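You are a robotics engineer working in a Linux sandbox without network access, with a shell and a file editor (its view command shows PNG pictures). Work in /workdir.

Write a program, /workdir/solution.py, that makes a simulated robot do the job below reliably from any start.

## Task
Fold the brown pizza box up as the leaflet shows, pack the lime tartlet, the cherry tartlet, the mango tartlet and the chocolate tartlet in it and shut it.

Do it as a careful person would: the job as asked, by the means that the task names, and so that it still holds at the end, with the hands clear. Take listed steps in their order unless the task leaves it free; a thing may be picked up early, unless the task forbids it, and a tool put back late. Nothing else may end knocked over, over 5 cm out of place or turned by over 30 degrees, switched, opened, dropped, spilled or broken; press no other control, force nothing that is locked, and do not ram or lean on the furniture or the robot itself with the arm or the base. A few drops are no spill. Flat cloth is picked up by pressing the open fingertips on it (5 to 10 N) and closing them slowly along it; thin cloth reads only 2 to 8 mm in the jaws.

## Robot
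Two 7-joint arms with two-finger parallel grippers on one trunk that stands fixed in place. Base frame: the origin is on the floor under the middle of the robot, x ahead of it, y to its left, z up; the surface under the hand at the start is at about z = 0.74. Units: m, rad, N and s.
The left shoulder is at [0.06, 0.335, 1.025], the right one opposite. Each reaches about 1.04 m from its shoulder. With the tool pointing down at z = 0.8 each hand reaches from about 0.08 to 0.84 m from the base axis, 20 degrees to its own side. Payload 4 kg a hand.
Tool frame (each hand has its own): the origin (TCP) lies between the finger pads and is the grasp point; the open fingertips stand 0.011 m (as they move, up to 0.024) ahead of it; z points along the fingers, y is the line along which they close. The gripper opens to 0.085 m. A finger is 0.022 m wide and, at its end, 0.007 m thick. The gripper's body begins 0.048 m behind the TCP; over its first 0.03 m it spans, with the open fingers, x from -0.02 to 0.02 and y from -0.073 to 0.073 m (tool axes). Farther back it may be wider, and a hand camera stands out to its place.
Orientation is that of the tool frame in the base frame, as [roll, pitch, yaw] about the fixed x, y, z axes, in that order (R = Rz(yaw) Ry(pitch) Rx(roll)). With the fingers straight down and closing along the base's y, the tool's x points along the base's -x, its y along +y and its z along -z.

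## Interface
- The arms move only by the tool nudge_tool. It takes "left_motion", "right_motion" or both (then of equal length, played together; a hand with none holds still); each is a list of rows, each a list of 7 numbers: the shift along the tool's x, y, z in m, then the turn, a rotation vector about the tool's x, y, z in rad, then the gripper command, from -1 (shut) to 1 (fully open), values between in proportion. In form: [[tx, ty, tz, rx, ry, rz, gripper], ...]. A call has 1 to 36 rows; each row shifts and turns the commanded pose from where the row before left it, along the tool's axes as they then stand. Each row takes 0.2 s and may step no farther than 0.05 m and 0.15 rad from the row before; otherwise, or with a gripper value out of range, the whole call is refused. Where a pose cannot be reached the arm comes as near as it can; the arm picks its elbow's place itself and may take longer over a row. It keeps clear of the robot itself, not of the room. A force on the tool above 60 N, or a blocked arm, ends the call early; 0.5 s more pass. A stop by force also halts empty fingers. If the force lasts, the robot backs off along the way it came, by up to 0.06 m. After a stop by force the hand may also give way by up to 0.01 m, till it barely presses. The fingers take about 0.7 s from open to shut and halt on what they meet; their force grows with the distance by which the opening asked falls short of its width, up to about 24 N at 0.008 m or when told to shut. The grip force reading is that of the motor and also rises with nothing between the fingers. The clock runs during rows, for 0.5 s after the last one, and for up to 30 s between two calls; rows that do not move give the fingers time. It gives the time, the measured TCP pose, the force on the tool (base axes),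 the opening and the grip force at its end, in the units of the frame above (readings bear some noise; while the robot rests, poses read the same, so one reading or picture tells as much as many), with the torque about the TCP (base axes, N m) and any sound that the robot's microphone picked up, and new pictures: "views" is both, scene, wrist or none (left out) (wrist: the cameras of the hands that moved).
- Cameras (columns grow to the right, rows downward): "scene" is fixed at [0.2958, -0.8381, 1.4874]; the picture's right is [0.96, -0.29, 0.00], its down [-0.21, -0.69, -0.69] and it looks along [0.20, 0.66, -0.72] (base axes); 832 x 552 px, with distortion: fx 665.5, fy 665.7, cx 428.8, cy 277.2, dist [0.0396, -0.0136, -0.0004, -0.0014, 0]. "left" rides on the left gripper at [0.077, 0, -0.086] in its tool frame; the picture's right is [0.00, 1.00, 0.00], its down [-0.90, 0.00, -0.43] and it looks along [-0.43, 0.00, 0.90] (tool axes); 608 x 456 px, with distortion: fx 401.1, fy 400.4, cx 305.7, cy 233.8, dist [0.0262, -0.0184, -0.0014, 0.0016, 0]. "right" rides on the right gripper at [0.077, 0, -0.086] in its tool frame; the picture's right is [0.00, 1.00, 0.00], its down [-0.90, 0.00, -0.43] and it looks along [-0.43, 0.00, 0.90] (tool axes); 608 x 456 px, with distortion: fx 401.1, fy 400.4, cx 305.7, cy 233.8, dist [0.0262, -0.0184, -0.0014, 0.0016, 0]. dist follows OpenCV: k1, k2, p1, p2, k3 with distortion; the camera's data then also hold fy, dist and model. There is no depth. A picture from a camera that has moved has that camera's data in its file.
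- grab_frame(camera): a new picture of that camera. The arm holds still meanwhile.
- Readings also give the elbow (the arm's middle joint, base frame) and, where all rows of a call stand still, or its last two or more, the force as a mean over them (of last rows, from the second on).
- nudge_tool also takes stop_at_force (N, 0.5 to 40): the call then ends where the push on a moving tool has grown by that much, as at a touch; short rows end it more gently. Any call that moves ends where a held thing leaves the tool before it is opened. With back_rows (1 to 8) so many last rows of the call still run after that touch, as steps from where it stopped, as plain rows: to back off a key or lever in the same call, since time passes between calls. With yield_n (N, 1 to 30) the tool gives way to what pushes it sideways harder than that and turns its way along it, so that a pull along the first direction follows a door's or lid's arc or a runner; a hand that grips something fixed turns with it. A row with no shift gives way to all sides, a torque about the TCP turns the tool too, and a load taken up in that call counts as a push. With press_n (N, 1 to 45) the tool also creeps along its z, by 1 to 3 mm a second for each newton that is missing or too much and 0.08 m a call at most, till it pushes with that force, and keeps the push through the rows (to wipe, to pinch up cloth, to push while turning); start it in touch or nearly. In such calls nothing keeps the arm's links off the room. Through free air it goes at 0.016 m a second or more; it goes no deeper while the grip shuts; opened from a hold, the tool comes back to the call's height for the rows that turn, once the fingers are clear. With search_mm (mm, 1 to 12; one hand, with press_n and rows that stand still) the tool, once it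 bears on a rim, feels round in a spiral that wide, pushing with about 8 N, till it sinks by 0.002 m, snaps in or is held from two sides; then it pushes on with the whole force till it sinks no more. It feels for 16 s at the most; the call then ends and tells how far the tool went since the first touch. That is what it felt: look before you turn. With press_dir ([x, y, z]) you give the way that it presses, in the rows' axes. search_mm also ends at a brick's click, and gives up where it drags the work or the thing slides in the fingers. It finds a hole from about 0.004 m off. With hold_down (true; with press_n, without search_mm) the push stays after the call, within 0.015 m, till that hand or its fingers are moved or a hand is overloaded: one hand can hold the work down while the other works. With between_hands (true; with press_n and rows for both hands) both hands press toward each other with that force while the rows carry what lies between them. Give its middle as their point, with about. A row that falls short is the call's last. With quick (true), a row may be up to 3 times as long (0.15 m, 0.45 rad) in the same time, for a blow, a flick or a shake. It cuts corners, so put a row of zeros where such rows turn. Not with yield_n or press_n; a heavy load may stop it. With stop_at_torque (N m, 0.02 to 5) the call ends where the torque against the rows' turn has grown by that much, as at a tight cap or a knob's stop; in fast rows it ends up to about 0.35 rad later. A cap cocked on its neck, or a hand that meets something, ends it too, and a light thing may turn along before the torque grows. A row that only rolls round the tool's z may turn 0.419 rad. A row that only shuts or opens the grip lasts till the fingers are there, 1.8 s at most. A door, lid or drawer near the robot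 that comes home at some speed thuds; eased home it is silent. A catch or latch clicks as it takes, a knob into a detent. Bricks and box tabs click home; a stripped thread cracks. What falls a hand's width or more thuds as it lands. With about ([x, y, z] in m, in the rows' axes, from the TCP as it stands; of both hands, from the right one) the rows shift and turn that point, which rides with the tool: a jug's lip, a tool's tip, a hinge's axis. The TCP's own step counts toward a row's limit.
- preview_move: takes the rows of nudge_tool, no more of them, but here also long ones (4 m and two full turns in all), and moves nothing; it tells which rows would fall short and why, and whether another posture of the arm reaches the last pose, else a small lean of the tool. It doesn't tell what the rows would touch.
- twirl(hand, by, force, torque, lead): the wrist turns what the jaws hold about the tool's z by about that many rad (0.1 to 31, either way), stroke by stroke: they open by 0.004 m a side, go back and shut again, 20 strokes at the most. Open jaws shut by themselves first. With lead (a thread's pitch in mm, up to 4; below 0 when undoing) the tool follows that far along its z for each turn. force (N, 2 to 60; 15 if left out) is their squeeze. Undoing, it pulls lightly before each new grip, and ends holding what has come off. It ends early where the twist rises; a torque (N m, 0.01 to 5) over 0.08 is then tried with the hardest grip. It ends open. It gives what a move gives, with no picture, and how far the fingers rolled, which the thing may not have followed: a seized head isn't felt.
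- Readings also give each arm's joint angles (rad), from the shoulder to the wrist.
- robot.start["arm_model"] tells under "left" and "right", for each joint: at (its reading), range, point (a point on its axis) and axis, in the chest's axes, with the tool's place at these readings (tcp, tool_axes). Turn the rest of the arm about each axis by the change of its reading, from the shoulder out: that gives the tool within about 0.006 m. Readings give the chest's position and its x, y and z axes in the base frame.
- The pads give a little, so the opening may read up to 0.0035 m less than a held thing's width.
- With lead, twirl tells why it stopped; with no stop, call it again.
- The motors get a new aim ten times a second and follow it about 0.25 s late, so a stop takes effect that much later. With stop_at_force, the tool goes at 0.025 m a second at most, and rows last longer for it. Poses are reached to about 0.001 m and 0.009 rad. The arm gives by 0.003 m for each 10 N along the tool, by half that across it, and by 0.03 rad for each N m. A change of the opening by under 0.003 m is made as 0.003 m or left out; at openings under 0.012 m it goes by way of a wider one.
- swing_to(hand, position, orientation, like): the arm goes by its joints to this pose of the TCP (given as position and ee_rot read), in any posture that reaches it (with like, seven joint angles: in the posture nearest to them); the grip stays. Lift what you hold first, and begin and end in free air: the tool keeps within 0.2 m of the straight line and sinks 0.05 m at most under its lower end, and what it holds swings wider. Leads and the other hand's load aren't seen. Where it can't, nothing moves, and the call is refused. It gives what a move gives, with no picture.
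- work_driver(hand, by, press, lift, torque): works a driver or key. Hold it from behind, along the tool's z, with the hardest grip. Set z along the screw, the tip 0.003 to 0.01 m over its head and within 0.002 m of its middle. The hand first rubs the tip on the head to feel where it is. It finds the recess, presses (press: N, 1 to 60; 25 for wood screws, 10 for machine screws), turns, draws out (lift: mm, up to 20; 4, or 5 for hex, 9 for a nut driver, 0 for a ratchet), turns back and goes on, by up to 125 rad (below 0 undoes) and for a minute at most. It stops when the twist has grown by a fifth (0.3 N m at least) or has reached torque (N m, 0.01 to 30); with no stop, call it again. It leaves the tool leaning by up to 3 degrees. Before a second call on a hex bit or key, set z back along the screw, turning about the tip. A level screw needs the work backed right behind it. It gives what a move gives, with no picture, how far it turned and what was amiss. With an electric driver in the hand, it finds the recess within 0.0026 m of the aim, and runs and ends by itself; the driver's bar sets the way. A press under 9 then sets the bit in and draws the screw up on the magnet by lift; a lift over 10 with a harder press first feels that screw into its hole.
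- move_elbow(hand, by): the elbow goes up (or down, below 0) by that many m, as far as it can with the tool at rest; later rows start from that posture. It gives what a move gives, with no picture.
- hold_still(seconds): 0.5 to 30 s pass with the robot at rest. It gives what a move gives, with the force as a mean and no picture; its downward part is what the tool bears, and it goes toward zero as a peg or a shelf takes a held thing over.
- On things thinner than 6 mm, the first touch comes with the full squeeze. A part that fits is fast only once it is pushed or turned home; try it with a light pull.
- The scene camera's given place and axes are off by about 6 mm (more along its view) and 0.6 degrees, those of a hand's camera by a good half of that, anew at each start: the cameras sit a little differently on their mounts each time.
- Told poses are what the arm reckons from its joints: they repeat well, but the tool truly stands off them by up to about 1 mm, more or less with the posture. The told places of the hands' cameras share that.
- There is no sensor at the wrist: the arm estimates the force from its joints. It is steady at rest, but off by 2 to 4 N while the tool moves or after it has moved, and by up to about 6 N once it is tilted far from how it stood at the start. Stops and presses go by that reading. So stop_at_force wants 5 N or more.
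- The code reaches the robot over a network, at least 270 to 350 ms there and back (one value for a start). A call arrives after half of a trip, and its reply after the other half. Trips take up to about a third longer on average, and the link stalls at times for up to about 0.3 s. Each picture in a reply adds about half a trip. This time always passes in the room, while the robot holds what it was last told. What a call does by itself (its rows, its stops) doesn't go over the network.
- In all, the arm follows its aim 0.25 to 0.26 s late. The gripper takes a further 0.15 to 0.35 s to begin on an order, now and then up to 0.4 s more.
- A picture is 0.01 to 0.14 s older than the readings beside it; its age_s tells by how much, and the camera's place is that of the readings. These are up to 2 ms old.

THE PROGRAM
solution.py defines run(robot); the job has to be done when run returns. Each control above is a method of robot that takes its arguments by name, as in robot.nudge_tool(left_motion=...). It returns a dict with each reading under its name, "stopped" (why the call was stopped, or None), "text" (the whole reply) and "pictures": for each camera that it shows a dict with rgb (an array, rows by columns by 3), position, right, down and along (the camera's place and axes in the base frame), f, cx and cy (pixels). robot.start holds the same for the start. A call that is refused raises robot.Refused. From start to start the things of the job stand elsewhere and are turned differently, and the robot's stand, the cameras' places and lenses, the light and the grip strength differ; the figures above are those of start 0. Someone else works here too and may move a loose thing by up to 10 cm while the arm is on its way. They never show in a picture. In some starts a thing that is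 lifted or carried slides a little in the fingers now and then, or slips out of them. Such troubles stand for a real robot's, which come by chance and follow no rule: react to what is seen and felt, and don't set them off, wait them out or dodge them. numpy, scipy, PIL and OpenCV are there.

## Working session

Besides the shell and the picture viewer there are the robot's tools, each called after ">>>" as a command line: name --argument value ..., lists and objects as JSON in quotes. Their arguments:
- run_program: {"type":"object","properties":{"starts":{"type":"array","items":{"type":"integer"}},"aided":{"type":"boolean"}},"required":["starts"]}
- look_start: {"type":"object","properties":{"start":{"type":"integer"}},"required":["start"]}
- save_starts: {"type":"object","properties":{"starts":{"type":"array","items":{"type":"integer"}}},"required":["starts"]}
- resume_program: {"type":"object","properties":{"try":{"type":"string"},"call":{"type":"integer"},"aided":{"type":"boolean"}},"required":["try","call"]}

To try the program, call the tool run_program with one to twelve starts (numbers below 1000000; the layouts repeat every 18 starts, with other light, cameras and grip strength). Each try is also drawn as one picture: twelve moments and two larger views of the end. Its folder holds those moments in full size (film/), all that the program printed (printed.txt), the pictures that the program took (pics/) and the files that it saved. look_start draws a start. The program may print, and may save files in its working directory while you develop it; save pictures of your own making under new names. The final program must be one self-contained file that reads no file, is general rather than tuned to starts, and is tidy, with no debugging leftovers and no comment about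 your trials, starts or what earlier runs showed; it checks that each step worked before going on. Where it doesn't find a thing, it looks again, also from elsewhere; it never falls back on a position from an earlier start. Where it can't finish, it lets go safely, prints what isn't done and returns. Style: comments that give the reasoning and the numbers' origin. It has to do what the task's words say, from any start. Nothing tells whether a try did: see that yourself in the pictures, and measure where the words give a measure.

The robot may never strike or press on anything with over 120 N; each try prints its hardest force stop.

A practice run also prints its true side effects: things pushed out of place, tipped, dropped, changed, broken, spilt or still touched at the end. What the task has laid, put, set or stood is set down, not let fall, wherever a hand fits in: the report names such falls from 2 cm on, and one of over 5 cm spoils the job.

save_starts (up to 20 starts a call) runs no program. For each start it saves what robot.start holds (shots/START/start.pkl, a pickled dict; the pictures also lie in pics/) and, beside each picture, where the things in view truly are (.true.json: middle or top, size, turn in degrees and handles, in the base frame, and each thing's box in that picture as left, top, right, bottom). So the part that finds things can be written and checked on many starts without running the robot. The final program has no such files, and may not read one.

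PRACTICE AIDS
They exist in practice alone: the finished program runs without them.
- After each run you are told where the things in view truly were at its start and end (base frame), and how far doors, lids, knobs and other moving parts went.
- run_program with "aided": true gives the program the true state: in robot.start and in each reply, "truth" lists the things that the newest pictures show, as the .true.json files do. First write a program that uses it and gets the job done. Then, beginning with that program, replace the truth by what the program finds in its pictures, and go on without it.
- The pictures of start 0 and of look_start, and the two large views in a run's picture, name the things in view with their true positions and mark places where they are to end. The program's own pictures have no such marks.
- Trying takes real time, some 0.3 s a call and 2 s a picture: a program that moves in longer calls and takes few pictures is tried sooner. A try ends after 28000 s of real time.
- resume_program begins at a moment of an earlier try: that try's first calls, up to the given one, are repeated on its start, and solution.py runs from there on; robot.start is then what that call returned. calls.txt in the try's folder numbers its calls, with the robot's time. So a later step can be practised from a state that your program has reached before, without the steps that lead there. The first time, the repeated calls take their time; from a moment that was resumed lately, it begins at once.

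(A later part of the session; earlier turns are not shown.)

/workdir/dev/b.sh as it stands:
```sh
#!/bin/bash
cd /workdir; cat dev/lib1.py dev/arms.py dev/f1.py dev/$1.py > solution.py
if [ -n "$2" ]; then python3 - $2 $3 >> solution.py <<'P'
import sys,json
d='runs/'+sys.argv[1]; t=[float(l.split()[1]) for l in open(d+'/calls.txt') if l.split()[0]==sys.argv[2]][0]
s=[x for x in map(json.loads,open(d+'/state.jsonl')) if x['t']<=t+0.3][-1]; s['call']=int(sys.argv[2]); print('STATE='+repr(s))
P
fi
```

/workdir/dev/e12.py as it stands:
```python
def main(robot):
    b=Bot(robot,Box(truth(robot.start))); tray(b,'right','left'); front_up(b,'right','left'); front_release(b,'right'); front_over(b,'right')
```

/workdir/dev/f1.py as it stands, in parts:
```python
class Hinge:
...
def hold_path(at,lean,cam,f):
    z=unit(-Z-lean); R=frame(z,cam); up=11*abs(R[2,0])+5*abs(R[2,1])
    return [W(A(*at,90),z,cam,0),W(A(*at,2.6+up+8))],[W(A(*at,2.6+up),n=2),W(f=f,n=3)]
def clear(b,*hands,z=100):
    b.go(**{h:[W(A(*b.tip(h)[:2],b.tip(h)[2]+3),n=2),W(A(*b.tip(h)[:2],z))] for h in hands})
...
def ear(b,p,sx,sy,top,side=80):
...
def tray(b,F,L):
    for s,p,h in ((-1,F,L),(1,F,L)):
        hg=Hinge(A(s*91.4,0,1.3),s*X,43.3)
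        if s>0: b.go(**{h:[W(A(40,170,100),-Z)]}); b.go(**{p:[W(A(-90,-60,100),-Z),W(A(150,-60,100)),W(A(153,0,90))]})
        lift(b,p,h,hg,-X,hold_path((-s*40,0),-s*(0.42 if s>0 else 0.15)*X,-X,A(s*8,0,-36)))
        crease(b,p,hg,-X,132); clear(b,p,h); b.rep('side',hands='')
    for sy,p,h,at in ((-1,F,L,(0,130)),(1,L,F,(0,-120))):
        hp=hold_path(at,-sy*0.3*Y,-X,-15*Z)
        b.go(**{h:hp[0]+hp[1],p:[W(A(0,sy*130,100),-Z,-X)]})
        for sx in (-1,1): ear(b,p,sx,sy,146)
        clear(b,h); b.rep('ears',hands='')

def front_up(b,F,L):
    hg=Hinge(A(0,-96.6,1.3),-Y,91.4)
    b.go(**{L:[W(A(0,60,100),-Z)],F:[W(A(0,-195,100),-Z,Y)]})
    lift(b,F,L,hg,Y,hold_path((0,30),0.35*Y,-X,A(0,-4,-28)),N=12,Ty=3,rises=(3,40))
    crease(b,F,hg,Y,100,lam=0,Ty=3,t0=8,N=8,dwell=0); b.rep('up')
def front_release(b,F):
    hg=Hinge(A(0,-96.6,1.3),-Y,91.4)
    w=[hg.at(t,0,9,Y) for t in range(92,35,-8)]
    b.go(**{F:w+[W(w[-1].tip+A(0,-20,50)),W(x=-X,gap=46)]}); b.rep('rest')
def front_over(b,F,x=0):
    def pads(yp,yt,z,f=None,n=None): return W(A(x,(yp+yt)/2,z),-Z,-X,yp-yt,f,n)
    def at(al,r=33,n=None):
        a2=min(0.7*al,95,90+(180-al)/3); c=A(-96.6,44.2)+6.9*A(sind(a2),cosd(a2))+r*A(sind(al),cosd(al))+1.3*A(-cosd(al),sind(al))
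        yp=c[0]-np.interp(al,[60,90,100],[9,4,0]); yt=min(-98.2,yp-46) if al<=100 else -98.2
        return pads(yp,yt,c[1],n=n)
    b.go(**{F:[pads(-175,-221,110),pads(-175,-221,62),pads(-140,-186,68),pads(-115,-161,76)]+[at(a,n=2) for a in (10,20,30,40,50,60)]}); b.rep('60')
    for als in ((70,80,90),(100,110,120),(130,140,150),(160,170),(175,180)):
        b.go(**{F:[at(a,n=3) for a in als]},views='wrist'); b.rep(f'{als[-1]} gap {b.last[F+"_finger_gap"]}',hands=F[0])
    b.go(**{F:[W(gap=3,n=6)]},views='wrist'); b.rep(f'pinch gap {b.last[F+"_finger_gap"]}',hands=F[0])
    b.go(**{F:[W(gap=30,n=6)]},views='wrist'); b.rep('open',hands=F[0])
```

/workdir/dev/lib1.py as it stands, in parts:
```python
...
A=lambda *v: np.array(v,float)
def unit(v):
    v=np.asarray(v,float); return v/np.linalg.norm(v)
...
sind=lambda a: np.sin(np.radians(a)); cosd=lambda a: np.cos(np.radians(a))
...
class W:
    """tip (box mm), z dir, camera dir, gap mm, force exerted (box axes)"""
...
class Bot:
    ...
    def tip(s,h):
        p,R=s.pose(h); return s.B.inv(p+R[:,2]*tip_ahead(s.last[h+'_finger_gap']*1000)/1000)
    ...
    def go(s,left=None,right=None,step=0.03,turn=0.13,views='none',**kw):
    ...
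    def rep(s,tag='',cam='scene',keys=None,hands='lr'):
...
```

>>> resume_program --try "032_start1" --call 67 --aided true

```text
start 1: the program ran to its end; ended at 227 s after 11 calls; force stops 0; side effects: pie box is still touched; picture: runs/036_start1/film.png
truly, at the start (base frame, m): brown pizza box middle [0.507, -0.097, 0.741], turned 6.0 degrees; lime tartlet middle [0.431, 0.328, 0.755], turned 153.0 degrees; brown pizza box inside top [0.507, -0.095, 0.743], turned 6.0 degrees; cherry tartlet middle [0.34, -0.35, 0.755], turned 63.0 degrees; mango tartlet middle [0.617, 0.35, 0.755], turned -73.0 degrees; chocolate tartlet middle [0.653, -0.421, 0.755], turned 80.0 degrees; brown pizza box front wall middle [0.52, -0.215, 0.741], turned to -0.0 degrees (shut 90.0, open 0.0); brown pizza box wall top middle [0.522, -0.239, 0.741], turned to 0.0 degrees (shut 90.0, open 0.0); brown pizza box inner wall middle [0.525, -0.264, 0.741], turned to 0.0 degrees (shut 90.0, open 0.0); brown pizza box left front ear middle [0.407, -0.228, 0.741], turned to -0.0 degrees (shut 90.0, open 0.0); brown pizza box right front ear middle [0.632, -0.205, 0.741], turned to -0.0 degrees (shut 90.0, open 0.0); brown pizza box left side middle [0.395, -0.109, 0.741], turned to 0.0 degrees (shut 90.0, open 0.0); brown pizza box right side middle [0.62, -0.085, 0.741], turned to 0.0 degrees (shut 90.0, open 0.0); brown pizza box lid middle [0.483, 0.133, 0.741], turned to 0.0 degrees (shut 90.0, open 0.0); brown pizza box left lid wing middle [0.38, 0.125, 0.741], turned to 0.0 degrees (shut 90.0, open 0.0); brown pizza box lid flap middle [0.472, 0.241, 0.741], turned to 0.0 degrees (shut 90.0, open 0.0)
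truly, at the end (base frame, m): brown pizza box middle [0.506, -0.102, 0.741], turned 6.0 degrees; lime tartlet middle [0.431, 0.328, 0.755], turned 153.0 degrees; brown pizza box inside top [0.506, -0.1, 0.743], turned 6.0 degrees; cherry tartlet middle [0.34, -0.35, 0.755], turned 63.0 degrees; mango tartlet middle [0.617, 0.35, 0.755], turned -73.0 degrees; chocolate tartlet middle [0.653, -0.421, 0.755], turned 80.0 degrees; brown pizza box inner wall middle [0.517, -0.204, 0.79], turned to 67.1 degrees (shut 90.0, open 0.0); brown pizza box back wall middle [0.493, 0.016, 0.741], turned to 0.2 degrees (shut 90.0, open 0.0); brown pizza box left back ear middle [0.424, -0.014, 0.767], turned to 83.0 degrees (shut 90.0, open 0.0); brown pizza box wall top middle [0.519, -0.224, 0.779], turned to 39.3 degrees (shut 90.0, open 0.0); brown pizza box front wall middle [0.518, -0.211, 0.759], turned to 52.7 degrees (shut 90.0, open 0.0); brown pizza box right side middle [0.6, -0.092, 0.763], turned to 80.1 degrees (shut 90.0, open 0.0); brown pizza box left side middle [0.411, -0.112, 0.763], turned to 79.4 degrees (shut 90.0, open 0.0); brown pizza box left front ear middle [0.448, -0.206, 0.768], turned to 81.5 degrees (shut 90.0, open 0.0); brown pizza box right front ear middle [0.584, -0.19, 0.767], turned to 84.2 degrees (shut 90.0, open 0.0); brown pizza box lid middle [0.481, 0.128, 0.742], turned to -0.2 degrees (shut 90.0, open 0.0)
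truly, parts that move: brown pizza box front wall turns from 90 (shut) to 0 (open) degrees: -0 at the start, -0 to 90.1 on the way, 52.7 at the end; brown pizza box wall top turns from 90 (shut) to 0 (open) degrees: 0 at the start, 0 to 69.6 on the way, 39.3 at the end; brown pizza box inner wall turns from 90 (shut) to 0 (open) degrees: 0 at the start, 0 to 114.1 on the way, 67.1 at the end; brown pizza box left front ear turns from 90 (shut) to 0 (open) degrees: -0 at the start, -0 to 81.5 on the way, 81.5 at the end; brown pizza box right front ear turns from 90 (shut) to 0 (open) degrees: -0 at the start, -0 to 89.6 on the way, 84.2 at the end; brown pizza box left side turns from 90 (shut) to 0 (open) degrees: 0 at the start, 0 to 88.1 on the way, 79.4 at the end; brown pizza box right side turns from 90 (shut) to 0 (open) degrees: 0 at the start, 0 to 88.1 on the way, 80.1 at the end; brown pizza box lid turns from 90 (shut) to 0 (open) degrees: 0 at the start, -0.2 to 0 on the way, -0.2 at the end
[69] (-10, -15) |r [ -2.6 -79.9   9. ] F[ -3.5  -9.2 -10.1] iw=113.8 wt=64.2 fw=90.1 ls=87.9 box[-1.5 -4.9] 6.0
[71] (-10, -22) |r [ -2.7 -80.1   8.8] F[ -4.7  -9.2 -15.3] iw=112.7 wt=65.5 fw=90.0 ls=87.9 box[-1.5 -4.9] 6.0
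[73] (-10, -29) |r [ -3.1 -80.3   8.3] F[ -4.8  -9.2 -22.9] iw=108.9 wt=69.6 fw=89.8 ls=88.1 box[-1.5 -4.9] 6.0
[75] (-10, -36) |r [ -3.2 -80.5   8.3] F[ -4.1  -9.9 -28.2] iw=108.8 wt=69.6 fw=89.8 ls=88.1 box[-1.5 -4.9] 6.0
[77] off |r [ -4.1 -56.3  78.1] F[-0.7  1.5 -0.7] iw=67.1 wt=39.3 fw=52.7 ls=79.4 lfe=81.5 box[-1.5 -4.9] 6.0
```

```bash
cd /workdir
cat runs/031_start1/printed.txt | cut -c1-250; tail -12 runs/031_start1/calls.txt
```

```text
[10] side ls=79.2 box[0. 0.] 6.0
[23] side rs=79.9 ls=79.2 box[-1.   0.1] 6.0
[32] ears rfe=84.2 rs=76.3 lfe=81.5 box[-1.   0.1] 6.0
[41] ears rbe=84.0 rfe=84.2 lfe=81.5 rs=75.8 lbe=83.1 box[-1.   0.1] 6.0
[50] up |l [-0.5 30.5  2.6] F[ -1.7  -2.6 -23.9] |r [ -0.8 -88.9  83.2] F[-0.3  2.7 -1.1] iw=7.4 wt=25.0 fw=87.5 rbe=83.9 lbe=83.1 rs=75.8 rfe=90.2 ls=76.5 lfe=90.0 box[-0.9  1.1] 6.0
[52] rest |l [-0.5 30.5  2.6] F[ -1.8  -2.6 -24.3] |r [  -0.5 -203.2   96. ] F[ 1.1 -0.2 -0.2] rbe=83.9 lbe=83.1 rs=75.8 ls=76.5 wt=13.5 fw=43.2 rfe=84.2 lfe=81.5 box[-1.9  1.2] 6.0
[54] 60 |l [-0.5 30.3  2.6] F[ -2.1  -2.3 -23.6] |r [ -0.  -96.9  70.2] F[ 0.5  2.2 -4.6] iw=12.9 wt=32.8 fw=92.5 rbe=83.9 rfe=99.4 lbe=83.1 lfe=99.5 rs=76.1 ls=76.2 box[-1.9  1.2] 6.0
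[56] 90 gap 0.0476 |r [  0.4 -83.4  53. ] F[-0.1 -0.3 -7.7] iw=14.2 wt=49.7 fw=93.6 rfe=107.9 lfe=107.9 rbe=83.9 lbe=83.1 rs=77.8 ls=77.7 box[-1.9  1.2] 6.0
[58] 120 gap 0.0412 |r [  1.  -80.7  33.3] F[-0.9  4.5 -5.8] iw=11.0 wt=57.8 fw=92.6 rfe=106.6 lfe=106.6 rbe=83.9 lbe=83.1 rs=80.5 ls=80.5 box[-1.9  1.2] 6.0
[60] 150 gap 0.0364 |r [  1.3 -85.7  28.6] F[  4.1   4.4 -23.5] wt=57.9 iw=12.8 fw=89.0 rfe=100.1 lfe=100.2 rbe=83.9 lbe=83.1 rs=80.5 ls=80.4 box[-1.9  1.2] 6.0
[62] 170 gap 0.0376 |r [  1.6 -89.1  26. ] F[  3.9   1.3 -24.9] wt=62.5 iw=16.9 fw=83.5 rfe=94.2 lfe=94.3 rbe=83.9 lbe=83.1 rs=81.0 ls=80.9 box[-1.9  1.2] 6.0
[64] 180 gap 0.0376 |r [  1.6 -94.2  25. ] F[  3.    2.3 -22.7] wt=67.3 iw=19.4 fw=77.0 rfe=87.0 lfe=87.1 rbe=83.9 lbe=83.1 rs=82.0 ls=82.0 box[-0.9  1.1] 6.0
[66] pinch gap 0.0376 |r [  1.7 -94.5  24.9] F[  2.8   3.3 -23.7] wt=67.8 iw=19.4 fw=76.6 rfe=86.9 lfe=86.9 rbe=83.9 lbe=83.1 rs=82.1 ls=82.1 box[-0.9  1.1] 6.0
[68] open |r [  1.7 -95.6  24.4] F[  4.3   3.7 -24.6] wt=69.6 iw=19.3 fw=75.0 rfe=86.6 lfe=86.6 rbe=83.9 lbe=83.0 rs=82.2 ls=82.2 box[-0.9  1.1] 6.0
58 202.0 s nudge_tool
59 202.4 s grab_frame
60 205.2 s nudge_tool
61 205.7 s grab_frame
62 208.1 s nudge_tool
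63 208.6 s grab_frame
64 210.7 s nudge_tool
65 211.2 s grab_frame
66 213.4 s nudge_tool
67 213.9 s grab_frame
68 217.0 s nudge_tool
69 217.4 s grab_frame
```

```bash
cd /workdir; cat > dev/e17.py <<'E'
def wallpt(fw,wt,iw,r):
    a1=fw-90; a2=a1+wt; al=a2+iw
    return A(-96.6,1.3)+42.9*A(sind(a1),cosd(a1))+6.9*A(sind(a2),cosd(a2))+r*A(sind(al),cosd(al))+1.3*A(-cosd(al),sind(al)),al
def main(robot):
    b=Bot(robot); F='right'; L='left'; K=['inner wall','wall top','front wall','left side','left front ear','right front ear']
    def at(fw,wt,iw,r,n=None):
        c,al=wallpt(fw,wt,iw,r)
        return W(A(0,c[0]+(11 if al>90 else -11),c[1]),-Z,Y,0,0.22/(r+3)*1000*A(0,cosd(al),-sind(al)),n)
    def P(y,z,f,n=3,lean=0): return W(A(0,y,z),-Z-lean*Y,Y,0,A(0,*f),n)
    # holder farther back, pusher lets the wall rest meanwhile
    front_release2(b,F)
    hp=hold_path((0,78),0.4*Y,-X,A(0,4,-38)); clear(b,L,z=40); b.go(**{L:hp[0][1:]+hp[1]})
    b.go(**{F:[W(A(0,-180,62),-Z,Y,0),W(A(0,-140,68)),W(A(0,-115,76)),at(91,20,5,36,2),at(92,28,10,36,2),at(92,40,18,36,2),at(92,50,25,35,2),at(92,53,30,34,2)]},views='wrist'); b.rep('a',hands='r',keys=K)
    b.go(**{F:[P(-75,47,(-1,-8)),P(-84,46,(-1,-9))]},views='wrist'); b.rep('b',hands='r',keys=K)
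    b.go(**{F:[P(-70,46,(2,-9),5)]},views='wrist'); b.rep('c',hands='r',keys=K)
    b.go(**{F:[P(-68,40,(-3,-14),5)]},views='wrist'); b.rep('d',hands='r',keys=K)
    b.go(**{F:[P(-66,30,(-5,-10),5)]},views='wrist'); b.rep('e',hands='r',keys=K)
    b.go(**{F:[P(-66,18,(-6,-6),5,0.05),P(-70,8,(-6,-3),5,0.12)]},views='wrist'); b.rep('f',hands='r',keys=K)
    b.go(**{F:[P(-77.5,7,(-10,-2),6,0.12)]},views='wrist'); b.rep('g',hands='r',keys=K)
    b.go(**{F:[P(-77.5,7,(-15,-5),4,0.12)]},views='wrist'); b.rep('h',hands='r',keys=K)
    b.go(**{F:[P(-74,8,(0,0)),P(-60,12,(0,0)),P(-55,70,(0,0))]},views='wrist'); b.rep('off',hands='r',keys=K)
def front_release2(b,F):
    hg=Hinge(A(0,-96.6,1.3),-Y,91.4)
    w=[hg.at(t,0,9,Y) for t in range(92,35,-8)]
    b.go(**{F:w+[W(w[-1].tip+A(0,-10,10))]})
E
dev/b.sh e17 031_start1 50
```

```text
(no output)
```

>>> resume_program --try "031_start1" --call 50 --aided true

```text
start 1: the program ran to its end; ended at 218 s after 21 calls; force stops 0; side effects: pie box is still touched; picture: runs/037_start1/film.png
truly, at the start (base frame, m): brown pizza box middle [0.507, -0.097, 0.741], turned 6.0 degrees; lime tartlet middle [0.431, 0.328, 0.755], turned 153.0 degrees; brown pizza box inside top [0.507, -0.095, 0.743], turned 6.0 degrees; cherry tartlet middle [0.34, -0.35, 0.755], turned 63.0 degrees; mango tartlet middle [0.617, 0.35, 0.755], turned -73.0 degrees; chocolate tartlet middle [0.653, -0.421, 0.755], turned 80.0 degrees; brown pizza box front wall middle [0.52, -0.215, 0.741], turned to -0.0 degrees (shut 90.0, open 0.0); brown pizza box wall top middle [0.522, -0.239, 0.741], turned to 0.0 degrees (shut 90.0, open 0.0); brown pizza box inner wall middle [0.525, -0.264, 0.741], turned to 0.0 degrees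 (shut 90.0, open 0.0); brown pizza box left front ear middle [0.407, -0.228, 0.741], turned to -0.0 degrees (shut 90.0, open 0.0); brown pizza box right front ear middle [0.632, -0.205, 0.741], turned to -0.0 degrees (shut 90.0, open 0.0); brown pizza box left side middle [0.395, -0.109, 0.741], turned to 0.0 degrees (shut 90.0, open 0.0); brown pizza box right side middle [0.62, -0.085, 0.741], turned to 0.0 degrees (shut 90.0, open 0.0); brown pizza box lid middle [0.483, 0.133, 0.741], turned to 0.0 degrees (shut 90.0, open 0.0); brown pizza box left lid wing middle [0.38, 0.125, 0.741], turned to 0.0 degrees (shut 90.0, open 0.0); brown pizza box lid flap middle [0.472, 0.241, 0.741], turned to 0.0 degrees (shut 90.0, open 0.0)
truly, at the end (base frame, m): brown pizza box middle [0.506, -0.097, 0.741], turned 6.0 degrees; lime tartlet middle [0.431, 0.328, 0.755], turned 153.0 degrees; brown pizza box inside top [0.505, -0.096, 0.743], turned 6.0 degrees; cherry tartlet middle [0.34, -0.35, 0.755], turned 63.0 degrees; mango tartlet middle [0.617, 0.35, 0.755], turned -73.0 degrees; chocolate tartlet middle [0.653, -0.421, 0.755], turned 80.0 degrees; brown pizza box back wall middle [0.493, 0.02, 0.741], turned to 0.3 degrees (shut 90.0, open 0.0); brown pizza box inner wall middle [0.516, -0.202, 0.795], turned to 34.2 degrees (shut 90.0, open 0.0); brown pizza box right back ear middle [0.567, 0.005, 0.767], turned to 83.9 degrees (shut 90.0, open 0.0); brown pizza box left back ear middle [0.425, -0.009, 0.767], turned to 83.0 degrees (shut 90.0, open 0.0); brown pizza box wall top middle [0.518, -0.219, 0.778], turned to 55.9 degrees (shut 90.0, open 0.0); brown pizza box front wall middle [0.517, -0.207, 0.758], turned to 51.2 degrees (shut 90.0, open 0.0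); brown pizza box right front ear middle [0.584, -0.186, 0.767], turned to 84.2 degrees (shut 90.0, open 0.0); brown pizza box left front ear middle [0.447, -0.201, 0.768], turned to 81.5 degrees (shut 90.0, open 0.0); brown pizza box right side middle [0.6, -0.087, 0.763], turned to 80.1 degrees (shut 90.0, open 0.0); brown pizza box left side middle [0.411, -0.107, 0.763], turned to 79.4 degrees (shut 90.0, open 0.0)
truly, parts that move: brown pizza box front wall turns from 90 (shut) to 0 (open) degrees: -0 at the start, -0.1 to 93.3 on the way, 51.2 at the end; brown pizza box wall top turns from 90 (shut) to 0 (open) degrees: 0 at the start, 0 to 98.4 on the way, 55.9 at the end; brown pizza box inner wall turns from 90 (shut) to 0 (open) degrees: 0 at the start, 0 to 61.8 on the way, 34.2 at the end; brown pizza box left front ear turns from 90 (shut) to 0 (open) degrees: -0 at the start, -0.1 to 140.5 on the way, 81.5 at the end; brown pizza box right front ear turns from 90 (shut) to 0 (open) degrees: -0 at the start, -1.9 to 145.8 on the way, 84.2 at the end; brown pizza box left side turns from 90 (shut) to 0 (open) degrees: 0 at the start, 0 to 91.8 on the way, 79.4 at the end; brown pizza box right side turns from 90 (shut) to 0 (open) degrees: 0 at the start, 0 to 135.3 on the way, 80.1 at the end; brown pizza box lid turns from 90 (shut) to 0 (open) degrees: 0 at the start, -0.3 to 0.3 on the way, -0.3 at the end
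[54] a |r [ -1.2 -64.3  54.6] F[ 0.1 -2.  -9.9] iw=20.3 wt=57.0 fw=93.2 rfe=111.9 lfe=112.0 ls=80.4 box[-1.9  1.2] 6.0
[56] b |r [ -1.1 -82.4  46.4] F[-0.3 -3.2 -7.9] iw=21.8 wt=85.3 fw=72.4 lfe=87.9 ls=88.1 box[-1.9  1.2] 6.0
[58] c |r [ -1.1 -69.7  46. ] F[-0.   2.6 -5.6] iw=14.0 wt=81.4 fw=89.0 ls=88.1 box[-1.9  1.2] 6.0
[60] d |r [ -0.8 -68.   43.7] F[ -0.9  -1.2 -13.8] iw=15.4 wt=91.4 fw=90.7 ls=91.7 box[-1.9  1.2] 6.0
[62] e |r [ -1.  -68.3  41.7] F[  6.2   2.  -31.2] iw=19.2 wt=91.6 fw=90.7 ls=91.8 box[-1.9  1.2] 6.0
[64] f |r [ -0.5 -64.   15. ] F[  2.6 -10.9 -14.6] iw=57.4 wt=98.3 fw=89.6 ls=91.2 box[-1.9  1.2] 6.0
[66] g |r [ -0.1 -65.4  14.6] F[  1.5 -23.  -13.5] iw=60.4 wt=97.3 fw=88.5 ls=91.1 box[-1.9  1.2] 6.0
[68] h |r [ -0.1 -66.3  14.6] F[  0.3 -26.2 -16.4] iw=61.8 wt=96.3 fw=88.5 ls=91.1 box[-1.   0.1] 6.0
[70] off |r [ -0.6 -55.2  69.2] F[1.4 2.1 0.3] iw=34.2 wt=55.9 fw=51.2 rfe=84.2 lfe=81.5 ls=79.4 box[-1.   0.1] 6.0
```

```bash
cd /workdir; cat > dev/e18.py <<'E'
def wallpt(fw,wt,iw,r):
    a1=fw-90; a2=a1+wt; al=a2+iw
    return A(-96.6,1.3)+42.9*A(sind(a1),cosd(a1))+6.9*A(sind(a2),cosd(a2))+r*A(sind(al),cosd(al))+1.3*A(-cosd(al),sind(al)),al
def main(robot):
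    b=Bot(robot); F='right'; L='left'; K=['inner wall','wall top','front wall','left side','left front ear','right front ear']
    def at(fw,wt,iw,r,f=None,n=2,lean=0):
        c,al=wallpt(fw,wt,iw,r)
        return W(A(0,c[0]+(11 if al>90 else -11),c[1]-11*lean),-Z-lean*Y,Y,0,0.22/(r+3)*1000*A(0,cosd(al),-sind(al)) if f is None else A(0,*f),n)
    def P(y,z,f,n=3,lean=0): return W(A(0,y,z),-Z-lean*Y,Y,0,A(0,*f),n)
    b.go(**{F:[at(90,85,15,20,(1,-7),3),at(90,85,18,35,(1,-5),4),at(90,88,32,35),at(90,88,47,35),at(90,88,62,35,lean=0.05)]},views='wrist'); b.rep('e',hands='r',keys=K)
    b.go(**{F:[at(90,85,75,35,(-9,-1),lean=0.1),at(90,76,94,35,(-13,0),3,lean=0.12)]},views='wrist'); b.rep('f',hands='r',keys=K)
    b.go(**{F:[at(90,70,110,35,(-17,0),4,lean=0.12)]},views='wrist'); b.rep('g',hands='r',keys=K)
    b.go(**{F:[at(90,75,107,35,(-22,-2),4,lean=0.12)]},views='wrist'); b.rep('h',hands='r',keys=K)
    b.go(**{F:[P(-74,10,(0,0)),P(-60,14,(0,0)),P(-55,70,(0,0))]},views='wrist'); b.rep('off',hands='r',keys=K)
E
dev/b.sh e18 037_start1 60
```

```text
(no output)
```

>>> resume_program --try "037_start1" --call 60 --aided true

```text
start 1: the program ran to its end; ended at 218 s after 10 calls; force stops 0; side effects: pie box is still touched; picture: runs/038_start1/film.png
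truly, at the start (base frame, m): brown pizza box middle [0.507, -0.097, 0.741], turned 6.0 degrees; lime tartlet middle [0.431, 0.328, 0.755], turned 153.0 degrees; brown pizza box inside top [0.507, -0.095, 0.743], turned 6.0 degrees; cherry tartlet middle [0.34, -0.35, 0.755], turned 63.0 degrees; mango tartlet middle [0.617, 0.35, 0.755], turned -73.0 degrees; chocolate tartlet middle [0.653, -0.421, 0.755], turned 80.0 degrees; brown pizza box front wall middle [0.52, -0.215, 0.741], turned to -0.0 degrees (shut 90.0, open 0.0); brown pizza box wall top middle [0.522, -0.239, 0.741], turned to 0.0 degrees (shut 90.0, open 0.0); brown pizza box inner wall middle [0.525, -0.264, 0.741], turned to 0.0 degrees (shut 90.0, open 0.0); brown pizza box left front ear middle [0.407, -0.228, 0.741], turned to -0.0 degrees (shut 90.0, open 0.0); brown pizza box right front ear middle [0.632, -0.205, 0.741], turned to -0.0 degrees (shut 90.0, open 0.0); brown pizza box left side middle [0.395, -0.109, 0.741], turned to 0.0 degrees (shut 90.0, open 0.0); brown pizza box right side middle [0.62, -0.085, 0.741], turned to 0.0 degrees (shut 90.0, open 0.0); brown pizza box lid middle [0.483, 0.133, 0.741], turned to 0.0 degrees (shut 90.0, open 0.0); brown pizza box left lid wing middle [0.38, 0.125, 0.741], turned to 0.0 degrees (shut 90.0, open 0.0); brown pizza box lid flap middle [0.472, 0.241, 0.741], turned to 0.0 degrees (shut 90.0, open 0.0)
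truly, at the end (base frame, m): brown pizza box middle [0.506, -0.101, 0.741], turned 6.0 degrees; lime tartlet middle [0.431, 0.328, 0.755], turned 153.0 degrees; brown pizza box inside top [0.506, -0.099, 0.743], turned 6.0 degrees; cherry tartlet middle [0.34, -0.35, 0.755], turned 63.0 degrees; mango tartlet middle [0.617, 0.35, 0.755], turned -73.0 degrees; chocolate tartlet middle [0.653, -0.421, 0.755], turned 80.0 degrees; brown pizza box back wall middle [0.494, 0.017, 0.742], turned to 0.7 degrees (shut 90.0, open 0.0); brown pizza box inner wall middle [0.518, -0.205, 0.794], turned to 35.8 degrees (shut 90.0, open 0.0); brown pizza box left back ear middle [0.425, -0.013, 0.767], turned to 83.0 degrees (shut 90.0, open 0.0); brown pizza box wall top middle [0.52, -0.223, 0.778], turned to 55.6 degrees (shut 90.0, open 0.0); brown pizza box front wall middle [0.518, -0.21, 0.758], turned to 51.1 degrees (shut 90.0, open 0.0); brown pizza box right front ear middle [0.585, -0.189, 0.767], turned to 84.2 degrees (shut 90.0, open 0.0); brown pizza box left front ear middle [0.448, -0.205, 0.768], turned to 81.5 degrees (shut 90.0, open 0.0); brown pizza box right side middle [0.601, -0.09, 0.763], turned to 80.1 degrees (shut 90.0, open 0.0); brown pizza box left side middle [0.412, -0.111, 0.763], turned to 79.4 degrees (shut 90.0, open 0.0); brown pizza box lid middle [0.482, 0.129, 0.742], turned to -0.8 degrees (shut 90.0, open 0.0)
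truly, parts that move: brown pizza box front wall turns from 90 (shut) to 0 (open) degrees: -0 at the start, -0 to 93.3 on the way, 51.1 at the end; brown pizza box wall top turns from 90 (shut) to 0 (open) degrees: 0 at the start, 0 to 97.7 on the way, 55.6 at the end; brown pizza box inner wall turns from 90 (shut) to 0 (open) degrees: 0 at the start, 0 to 64.8 on the way, 35.8 at the end; brown pizza box left front ear turns from 90 (shut) to 0 (open) degrees: -0 at the start, -0 to 112 on the way, 81.5 at the end; brown pizza box right front ear turns from 90 (shut) to 0 (open) degrees: -0 at the start, -0 to 111.9 on the way, 84.2 at the end; brown pizza box left side turns from 90 (shut) to 0 (open) degrees: 0 at the start, 0 to 90.9 on the way, 79.4 at the end; brown pizza box right side turns from 90 (shut) to 0 (open) degrees: 0 at the start, 0 to 91 on the way, 80.1 at the end; brown pizza box lid turns from 90 (shut) to 0 (open) degrees: 0 at the start, -0.8 to 0 on the way, -0.8 at the end
[61] e |r [ -2.1 -60.2  14.6] F[ 0.5 -3.9 -2.4] iw=53.5 wt=97.7 fw=89.2 rfe=90.3 ls=90.2 box[-1.9  1.2] 6.0
[63] f |r [ -2.2 -64.7  12.9] F[  2.1 -19.6  -2.8] iw=61.2 wt=96.7 fw=88.5 rfe=89.5 ls=90.2 box[-1.9  1.2] 6.0
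[65] g |r [ -1.2 -69.   14.6] F[  2.4 -26.7  -4.5] iw=62.9 wt=95.6 fw=88.5 rfe=89.5 ls=90.1 box[-1.2 -1.9] 6.0
[67] h |r [ -0.8 -71.   14.7] F[  2.1 -30.   -8.9] iw=64.8 wt=94.2 fw=88.5 rfe=89.5 ls=90.0 box[-0.4 -4. ] 6.0
[69] off |r [ -1.3 -54.7  70.3] F[0.6 1.6 0. ] iw=35.8 wt=55.6 fw=51.1 rfe=84.2 lfe=81.5 ls=79.4 box[-1.4 -3.9] 6.0
```

```bash
cd /workdir
python3 - <<'E'
s=open('dev/f1.py').read()
s=s.replace("for sx in (-1,1): ear(b,p,sx,sy,146)","for sx in (-1,1): ear(b,p,sx,sy,146 if sy>0 else 125)")
s=s.replace("hold_path((0,30),0.35*Y,-X,A(0,-4,-28))","hold_path((0,55),0.4*Y,-X,A(0,-4,-36))")
s=s[:s.index('def front_over')].replace("W(x=-X,gap=46)","W(x=-X)")
s+='''def wallpt(fw,wt,iw,r):
    a1=fw-90; a2=a1+wt; al=a2+iw
    return A(-96.6,1.3)+42.9*A(sind(a1),cosd(a1))+6.9*A(sind(a2),cosd(a2))+r*A(sind(al),cosd(al))+1.3*A(-cosd(al),sind(al)),al
def front_over(b,F):
    K=['inner wall','wall top','front wall','left side','left front ear','right front ear']
    def at(fw,wt,iw,r,f=None,n=2,lean=0):
        c,al=wallpt(fw,wt,iw,r)
        c=c-A(np.interp(al,[20,50,80,100,130,160],[12.5,7,7,-7,-7,-12.5]),np.interp(al,[20,50,130,160],[7,0,0,7]))
        return W(A(0,*c),-Z-lean*Y,-X,0,0.22/(r+3)*1000*A(0,cosd(al),-sind(al)) if f is None else A(0,*f),n)
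    b.go(**{F:[W(A(0,-180,60),-Z,-X,0),W(A(0,-145,66)),W(A(0,-120,72)),at(91,20,5,36),at(92,28,10,36),at(92,40,18,38),at(91,50,25,41)]},views='wrist'); b.rep('a',hands=F[0],keys=K)
    b.go(**{F:[at(86,57,32,39),at(82,62,38,33),at(84,62,48,30)]},views='wrist'); b.rep('b',hands=F[0],keys=K)
    b.go(**{F:[at(85,62,63,32),at(87,62,81,33)]},views='wrist'); b.rep('c',hands=F[0],keys=K)
    b.go(**{F:[at(89,63,98,30,lean=0.05),at(90,64,116,28,(-10,0),4,lean=0.1)]},views='wrist'); b.rep('d',hands=F[0],keys=K)
    for f in ((-14,-5),(-12,-25),(-12,-38)):
        b.go(**{F:[W(A(0,-77.5,8 if f[1]>-10 else 5),-Z-0.1*Y,-X,0,A(0,*f),5)]},views='wrist'); b.rep(str(f),hands=F[0],keys=K)
    b.go(**{F:[W(A(0,-76,9),n=3),W(A(0,-60,14),n=3),W(A(0,-55,70),n=3)]},views='wrist'); b.rep('off',hands=F[0],keys=K)
'''
open('dev/f1.py','w').write(s)
E
dev/b.sh e12
```

```text
(no output)
```

>>> run_program --starts '[1]' --aided true

```text
start 1: the program ran to its end; ended at 213 s after 69 calls; force stops 2, the hardest at 80 N; side effects: pie box is still touched; picture: runs/039_start1/film.png
truly, at the start (base frame, m): brown pizza box middle [0.507, -0.097, 0.741], turned 6.0 degrees; lime tartlet middle [0.431, 0.328, 0.755], turned 153.0 degrees; brown pizza box inside top [0.507, -0.095, 0.743], turned 6.0 degrees; cherry tartlet middle [0.34, -0.35, 0.755], turned 63.0 degrees; mango tartlet middle [0.617, 0.35, 0.755], turned -73.0 degrees; chocolate tartlet middle [0.653, -0.421, 0.755], turned 80.0 degrees; brown pizza box front wall middle [0.52, -0.215, 0.741], turned to -0.0 degrees (shut 90.0, open 0.0); brown pizza box wall top middle [0.522, -0.239, 0.741], turned to 0.0 degrees (shut 90.0, open 0.0); brown pizza box inner wall middle [0.525, -0.264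, 0.741], turned to 0.0 degrees (shut 90.0, open 0.0); brown pizza box left front ear middle [0.407, -0.228, 0.741], turned to -0.0 degrees (shut 90.0, open 0.0); brown pizza box right front ear middle [0.632, -0.205, 0.741], turned to -0.0 degrees (shut 90.0, open 0.0); brown pizza box left side middle [0.395, -0.109, 0.741], turned to 0.0 degrees (shut 90.0, open 0.0); brown pizza box right side middle [0.62, -0.085, 0.741], turned to 0.0 degrees (shut 90.0, open 0.0); brown pizza box lid middle [0.483, 0.133, 0.741], turned to 0.0 degrees (shut 90.0, open 0.0); brown pizza box left lid wing middle [0.38, 0.125, 0.741], turned to 0.0 degrees (shut 90.0, open 0.0); brown pizza box lid flap middle [0.472, 0.241, 0.741], turned to 0.0 degrees (shut 90.0, open 0.0)
truly, at the end (base frame, m): brown pizza box middle [0.509, -0.121, 0.741], turned 6.0 degrees; lime tartlet middle [0.431, 0.328, 0.755], turned 153.0 degrees; brown pizza box inside top [0.509, -0.119, 0.743], turned 6.0 degrees; cherry tartlet middle [0.34, -0.35, 0.755], turned 63.0 degrees; mango tartlet middle [0.617, 0.35, 0.755], turned -73.0 degrees; chocolate tartlet middle [0.653, -0.421, 0.755], turned 80.0 degrees; brown pizza box back wall middle [0.497, -0.003, 0.741], turned to 0.0 degrees (shut 90.0, open 0.0); brown pizza box right back ear middle [0.571, -0.018, 0.767], turned to 83.8 degrees (shut 90.0, open 0.0); brown pizza box left back ear middle [0.428, -0.032, 0.767], turned to 82.6 degrees (shut 90.0, open 0.0); brown pizza box inner wall middle [0.519, -0.228, 0.796], turned to 64.1 degrees (shut 90.0, open 0.0); brown pizza box wall top middle [0.521, -0.243, 0.779], turned to 22.4 degrees (shut 90.0, open 0.0); brown pizza box front wall middle [0.519, -0.23, 0.759], turned to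 53.0 degrees (shut 90.0, open 0.0); brown pizza box right front ear middle [0.587, -0.212, 0.767], turned to 79.5 degrees (shut 90.0, open 0.0); brown pizza box left front ear middle [0.449, -0.225, 0.768], turned to 79.3 degrees (shut 90.0, open 0.0); brown pizza box right side middle [0.604, -0.111, 0.763], turned to 79.6 degrees (shut 90.0, open 0.0); brown pizza box left side middle [0.414, -0.13, 0.763], turned to 79.1 degrees (shut 90.0, open 0.0)
truly, parts that move: brown pizza box front wall turns from 90 (shut) to 0 (open) degrees: -0 at the start, -0.1 to 96.4 on the way, 53 at the end; brown pizza box wall top turns from 90 (shut) to 0 (open) degrees: 0 at the start, 0 to 45.7 on the way, 22.4 at the end; brown pizza box inner wall turns from 90 (shut) to 0 (open) degrees: 0 at the start, 0 to 111.5 on the way, 64.1 at the end; brown pizza box left front ear turns from 90 (shut) to 0 (open) degrees: -0 at the start, -0.1 to 121.8 on the way, 79.3 at the end; brown pizza box right front ear turns from 90 (shut) to 0 (open) degrees: -0 at the start, -1 to 126 on the way, 79.5 at the end; brown pizza box left side turns from 90 (shut) to 0 (open) degrees: 0 at the start, 0 to 134.1 on the way, 79.1 at the end; brown pizza box right side turns from 90 (shut) to 0 (open) degrees: 0 at the start, 0 to 134.7 on the way, 79.6 at the end; brown pizza box lid turns from 90 (shut) to 0 (open) degrees: 0 at the start, 0 to 0.3 on the way, -0 at the end
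[10] side ls=79.2 box[0. 0.] 6.0
[23] side rs=79.5 ls=79.2 box[-0.9  1.1] 6.0
[32] ears rfe=72.5 rs=77.4 lfe=69.8 box[-0.9  1.1] 6.0
[41] ears rbe=84.1 rfe=72.5 lfe=69.8 rs=75.6 lbe=82.9 box[-0.9  1.1] 6.0
[50] up |l [-0.2 56.3  2.7] F[ -3.5  -3.1 -31. ] |r [ -0.7 -88.9  82.8] F[ 0.3  3.6 -2.5] iw=9.1 wt=32.1 rbe=84.1 lbe=82.9 fw=82.3 rfe=87.0 lfe=86.9 rs=73.8 ls=73.1 box[-0.9  1.1] 6.0
[52] rest |l [-0.3 56.2  2.7] F[ -3.5  -2.8 -31.3] |r [  -1.  -203.3   95.1] F[ 0.4  0.2 -0.4] rbe=84.1 lbe=82.9 wt=16.0 rs=73.8 ls=73.1 fw=40.7 rfe=72.5 lfe=69.8 box[-0.9  1.1] 6.0
[54] a |r [ -1.5 -60.6  60.5] F[ 2.   5.7 -7.3] iw=17.2 wt=45.7 fw=96.3 rfe=116.6 lfe=116.2 ls=74.3 box[-0.9  1.1] 6.0
[56] b |r [ -1.3 -58.8  53.5] F[  8.2   2.6 -28.6] iw=37.9 wt=40.0 fw=96.0 rfe=120.5 lfe=119.4 ls=76.8 box[-0.9  1.1] 6.0
  STOP stopped in row 4 (right hand): the force on the tool passed its limit 
[58] c |r [ -1.  -59.2  53.4] F[ 2.7  2.6 -7.9] iw=40.4 wt=40.0 fw=94.4 rfe=112.7 lfe=112.9 ls=78.2 box[-0.9  1.1] 6.0
  STOP stopped in row 3 (right hand): the force on the tool passed its limit 
[60] d |r [ -0.4 -60.8  50.5] F[ 2.6  3.4 -6.3] iw=56.1 wt=33.5 fw=92.2 rfe=101.2 lfe=100.3 ls=79.2 box[-0.9  1.1] 6.0
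[62] (-14, -5) |r [ -0.1 -85.3   3.3] F[ 0.9 -1.9 -5.1] iw=111.3 fw=88.9 wt=42.6 rfe=89.4 ls=86.5 box[ -0.5 -24.1] 6.0
[64] (-12, -25) |r [ -0.  -85.4   2.5] F[  0.9   0.9 -28.2] iw=111.5 fw=88.9 wt=42.5 rfe=89.4 ls=86.5 box[ -0.5 -24.1] 6.0
[66] (-12, -38) |r [ -0.1 -85.4   2.4] F[  1.4   0.7 -42. ] iw=111.5 fw=88.9 wt=42.5 rfe=89.4 ls=86.5 box[ -0.5 -24.1] 6.0
[68] off |r [  0.7 -54.6  67.9] F[0.6 0.6 0. ] iw=64.1 wt=22.4 fw=53.0 rfe=79.5 lfe=79.3 ls=79.1 box[ -0.5 -24.1] 6.0
```

```bash
cd /workdir
python3 - <<'E'
s=open('dev/f1.py').read()
s=s.replace("146 if sy>0 else 125","146")
s=s[:s.index('def wallpt')]
s+='''def front_over(b,F,L):
    K=['inner wall','wall top','front wall','left side','left front ear','right front ear']
    def P(y,z,f=None,n=3,lean=0): return W(A(0,y,z),-Z-lean*Y,-X,0,None if f is None else A(0,*f),n)
    def go(tag,*w,**kw): b.go(**{F:list(w)},**kw,views='wrist'); b.rep(tag,hands=F[0],keys=K)
    b.go(**{F:[W(gap=0,n=4)],L:[W(f=A(0,3,-38),n=3)]})
    go('a',P(-180,60),P(-145,66),P(-115,72),P(-92,73,(4,-2)),P(-72,70,(4,-4)),P(-61,62,(2,-5)),P(-56,55,(1,-6)))
    go('b',P(-64,50,(-1,-7)),P(-74,47,(-2,-7)))
    go('c',P(-58,45,(2,-7),5))
    go('d',P(-54.5,37,(-2,-7)),P(-58,27,(-4,-5)),P(-61,13,(-6,-3),lean=0.05))
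    go('e',P(-69,9,(-11,2),lean=0.1),P(-77.5,9,(-14,5),4,lean=0.1),**{L:[W(f=A(0,9,-38),n=6)]})
    go('f',P(-77.5,9,(-20,7),4,lean=0.1),**{L:[W(f=A(0,13,-38),n=4)]})
    go('g',P(-77.5,6,(-12,-20),5,lean=0.1),**{L:[W(f=A(0,6,-38),n=5)]})
    go('h',P(-77.5,5,(-12,-35),4,lean=0.1))
    go('off',P(-76,9),P(-60,14),P(-55,70),**{L:[W(f=A(0,0,-25),n=3)]})
'''
open('dev/f1.py','w').write(s)
open('dev/e19.py','w').write("def main(robot):\n    b=Bot(robot); h=b.tip('left'); b.go(left=[W(h,unit(-Z-0.35*Y),-X,0,A(0,0,-28))]); front_over(b,'right','left')\n")
E
sed -i "s/front_over(b,'right')/front_over(b,'right','left')/" dev/e12.py
dev/b.sh e19 031_start1 52
```

```text
(no output)
```

>>> resume_program --try "031_start1" --call 52 --aided true

```text
start 1: the program ran to its end; ended at 219 s after 20 calls; force stops 6, the hardest at 81 N; side effects: pie box is still touched; pie box inner is still touched; picture: runs/040_start1/film.png
truly, at the start (base frame, m): brown pizza box middle [0.507, -0.097, 0.741], turned 6.0 degrees; lime tartlet middle [0.431, 0.328, 0.755], turned 153.0 degrees; brown pizza box inside top [0.507, -0.095, 0.743], turned 6.0 degrees; cherry tartlet middle [0.34, -0.35, 0.755], turned 63.0 degrees; mango tartlet middle [0.617, 0.35, 0.755], turned -73.0 degrees; chocolate tartlet middle [0.653, -0.421, 0.755], turned 80.0 degrees; brown pizza box front wall middle [0.52, -0.215, 0.741], turned to -0.0 degrees (shut 90.0, open 0.0); brown pizza box wall top middle [0.522, -0.239, 0.741], turned to 0.0 degrees (shut 90.0, open 0.0); brown pizza box inner wall middle [0.525, -0.264, 0.741], turned to 0.0 degrees (shut 90.0, open 0.0); brown pizza box left front ear middle [0.407, -0.228, 0.741], turned to -0.0 degrees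 (shut 90.0, open 0.0); brown pizza box right front ear middle [0.632, -0.205, 0.741], turned to -0.0 degrees (shut 90.0, open 0.0); brown pizza box left side middle [0.395, -0.109, 0.741], turned to 0.0 degrees (shut 90.0, open 0.0); brown pizza box right side middle [0.62, -0.085, 0.741], turned to 0.0 degrees (shut 90.0, open 0.0); brown pizza box lid middle [0.483, 0.133, 0.741], turned to 0.0 degrees (shut 90.0, open 0.0); brown pizza box left lid wing middle [0.38, 0.125, 0.741], turned to 0.0 degrees (shut 90.0, open 0.0); brown pizza box lid flap middle [0.472, 0.241, 0.741], turned to 0.0 degrees (shut 90.0, open 0.0)
truly, at the end (base frame, m): brown pizza box middle [0.507, -0.093, 0.741], turned 6.0 degrees; brown pizza box inside top [0.507, -0.091, 0.743], turned 6.0 degrees; cherry tartlet middle [0.34, -0.35, 0.755], turned 63.0 degrees; chocolate tartlet middle [0.653, -0.421, 0.755], turned 80.0 degrees; brown pizza box inner wall middle [0.514, -0.158, 0.793], turned to 7.2 degrees (shut 90.0, open 0.0); brown pizza box wall top middle [0.517, -0.181, 0.786], turned to 60.8 degrees (shut 90.0, open 0.0); brown pizza box front wall middle [0.518, -0.187, 0.763], turned to 95.6 degrees (shut 90.0, open 0.0); brown pizza box right front ear middle [0.589, -0.163, 0.768], turned to 121.9 degrees (shut 90.0, open 0.0); brown pizza box back wall middle [0.495, 0.025, 0.741], turned to 0.0 degrees (shut 90.0, open 0.0); brown pizza box left front ear middle [0.443, -0.179, 0.768], turned to 121.4 degrees (shut 90.0, open 0.0); brown pizza box left back ear middle [0.425, -0.005, 0.768], turned to 83.0 degrees (shut 90.0, open 0.0); brown pizza box right side middle [0.603, -0.083, 0.763], turned to 76.7 degrees (shut 90.0, open 0.0); brown pizza box left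 side middle [0.412, -0.103, 0.763], turned to 76.9 degrees (shut 90.0, open 0.0); brown pizza box lid middle [0.483, 0.137, 0.742], turned to -0.0 degrees (shut 90.0, open 0.0); brown pizza box left lid wing middle [0.379, 0.129, 0.742], turned to 0.0 degrees (shut 90.0, open 0.0); box leaflet middle [0.819, -0.1, 0.873], turned -81.0 degrees
truly, parts that move: brown pizza box front wall turns from 90 (shut) to 0 (open) degrees: -0 at the start, -0 to 102.8 on the way, 95.6 at the end; brown pizza box wall top turns from 90 (shut) to 0 (open) degrees: 0 at the start, 0 to 60.9 on the way, 60.8 at the end; brown pizza box inner wall turns from 90 (shut) to 0 (open) degrees: 0 at the start, 0 to 11.4 on the way, 7.2 at the end; brown pizza box left front ear turns from 90 (shut) to 0 (open) degrees: -0 at the start, -0 to 146.2 on the way, 121.4 at the end; brown pizza box right front ear turns from 90 (shut) to 0 (open) degrees: -0 at the start, -0 to 145.6 on the way, 121.9 at the end; brown pizza box left side turns from 90 (shut) to 0 (open) degrees: 0 at the start, 0 to 76.9 on the way, 76.9 at the end; brown pizza box right side turns from 90 (shut) to 0 (open) degrees: 0 at the start, 0 to 76.7 on the way, 76.7 at the end; brown pizza box lid turns from 90 (shut) to 0 (open) degrees: 0 at the start, -0.2 to 0 on the way, -0 at the end
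[55] a |r [ -1.1 -58.3  54.3] F[ 0.3  4.6 -4.3] iw=11.3 wt=52.9 fw=101.7 lfe=137.7 rfe=144.2 ls=70.8 box[-1.9  1.2] 6.0
[57] b |r [ -0.8 -72.4  50.4] F[  0.6  -3.5 -10.8] iw=9.8 wt=56.2 fw=100.3 rfe=136.9 lfe=137.0 ls=70.9 box[-1.9  1.2] 6.0
[59] c |r [ -0.3 -65.5  49.5] F[  1.7  13.5 -16.1] iw=7.8 wt=58.9 fw=102.8 rfe=145.4 lfe=146.2 ls=71.5 box[-1.9  1.2] 6.0
  STOP stopped in row 9 (right hand): the force on the tool passed its limit 
[61] d |r [  0.2 -65.4  51.2] F[ 3.4  2.3 -7.8] iw=7.1 wt=58.6 fw=101.5 rfe=140.7 lfe=140.4 ls=72.2 box[-0.8  2.1] 6.0
  STOP stopped in row 4 (right hand): the force on the tool passed its limit 
[63] e |r [  1.3 -65.3  52.2] F[ 0.6  3.4 -7. ] iw=7.3 wt=58.6 fw=100.2 rfe=135.9 lfe=136.8 ls=72.2 box[-0.8  2.1] 6.0
  STOP stopped in row 4 (right hand): the force on the tool passed its limit 
[65] f |r [  4.7 -69.   51.6] F[ 2.3  4.4 -6.5] iw=6.0 wt=60.9 fw=98.3 rfe=135.1 lfe=130.8 ls=74.7 box[0.3 3. ] 6.0
  STOP stopped in row 4 (right hand): the force on the tool passed its limit 
[67] g |r [  5.1 -69.   52.8] F[ 3.2  4.8 -8.9] iw=6.4 wt=59.4 fw=97.4 rfe=126.5 lfe=126.5 ls=74.8 box[0.3 3. ] 6.0
  STOP stopped in row 4 (right hand): the force on the tool passed its limit 
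[69] h |r [  5.6 -68.9  53.3] F[ 2.   2.8 -7.6] iw=7.0 wt=59.8 fw=96.5 rfe=125.1 lfe=123.5 ls=76.0 box[0.4 4. ] 6.0
  STOP stopped in row 4 (right hand): the force on the tool passed its limit 
[71] off |r [  6.4 -67.7  53.4] F[ 2.1  2.2 -7.1] iw=7.2 wt=60.7 fw=95.7 rfe=121.9 lfe=121.4 ls=76.9 box[0.4 4. ] 6.0
```

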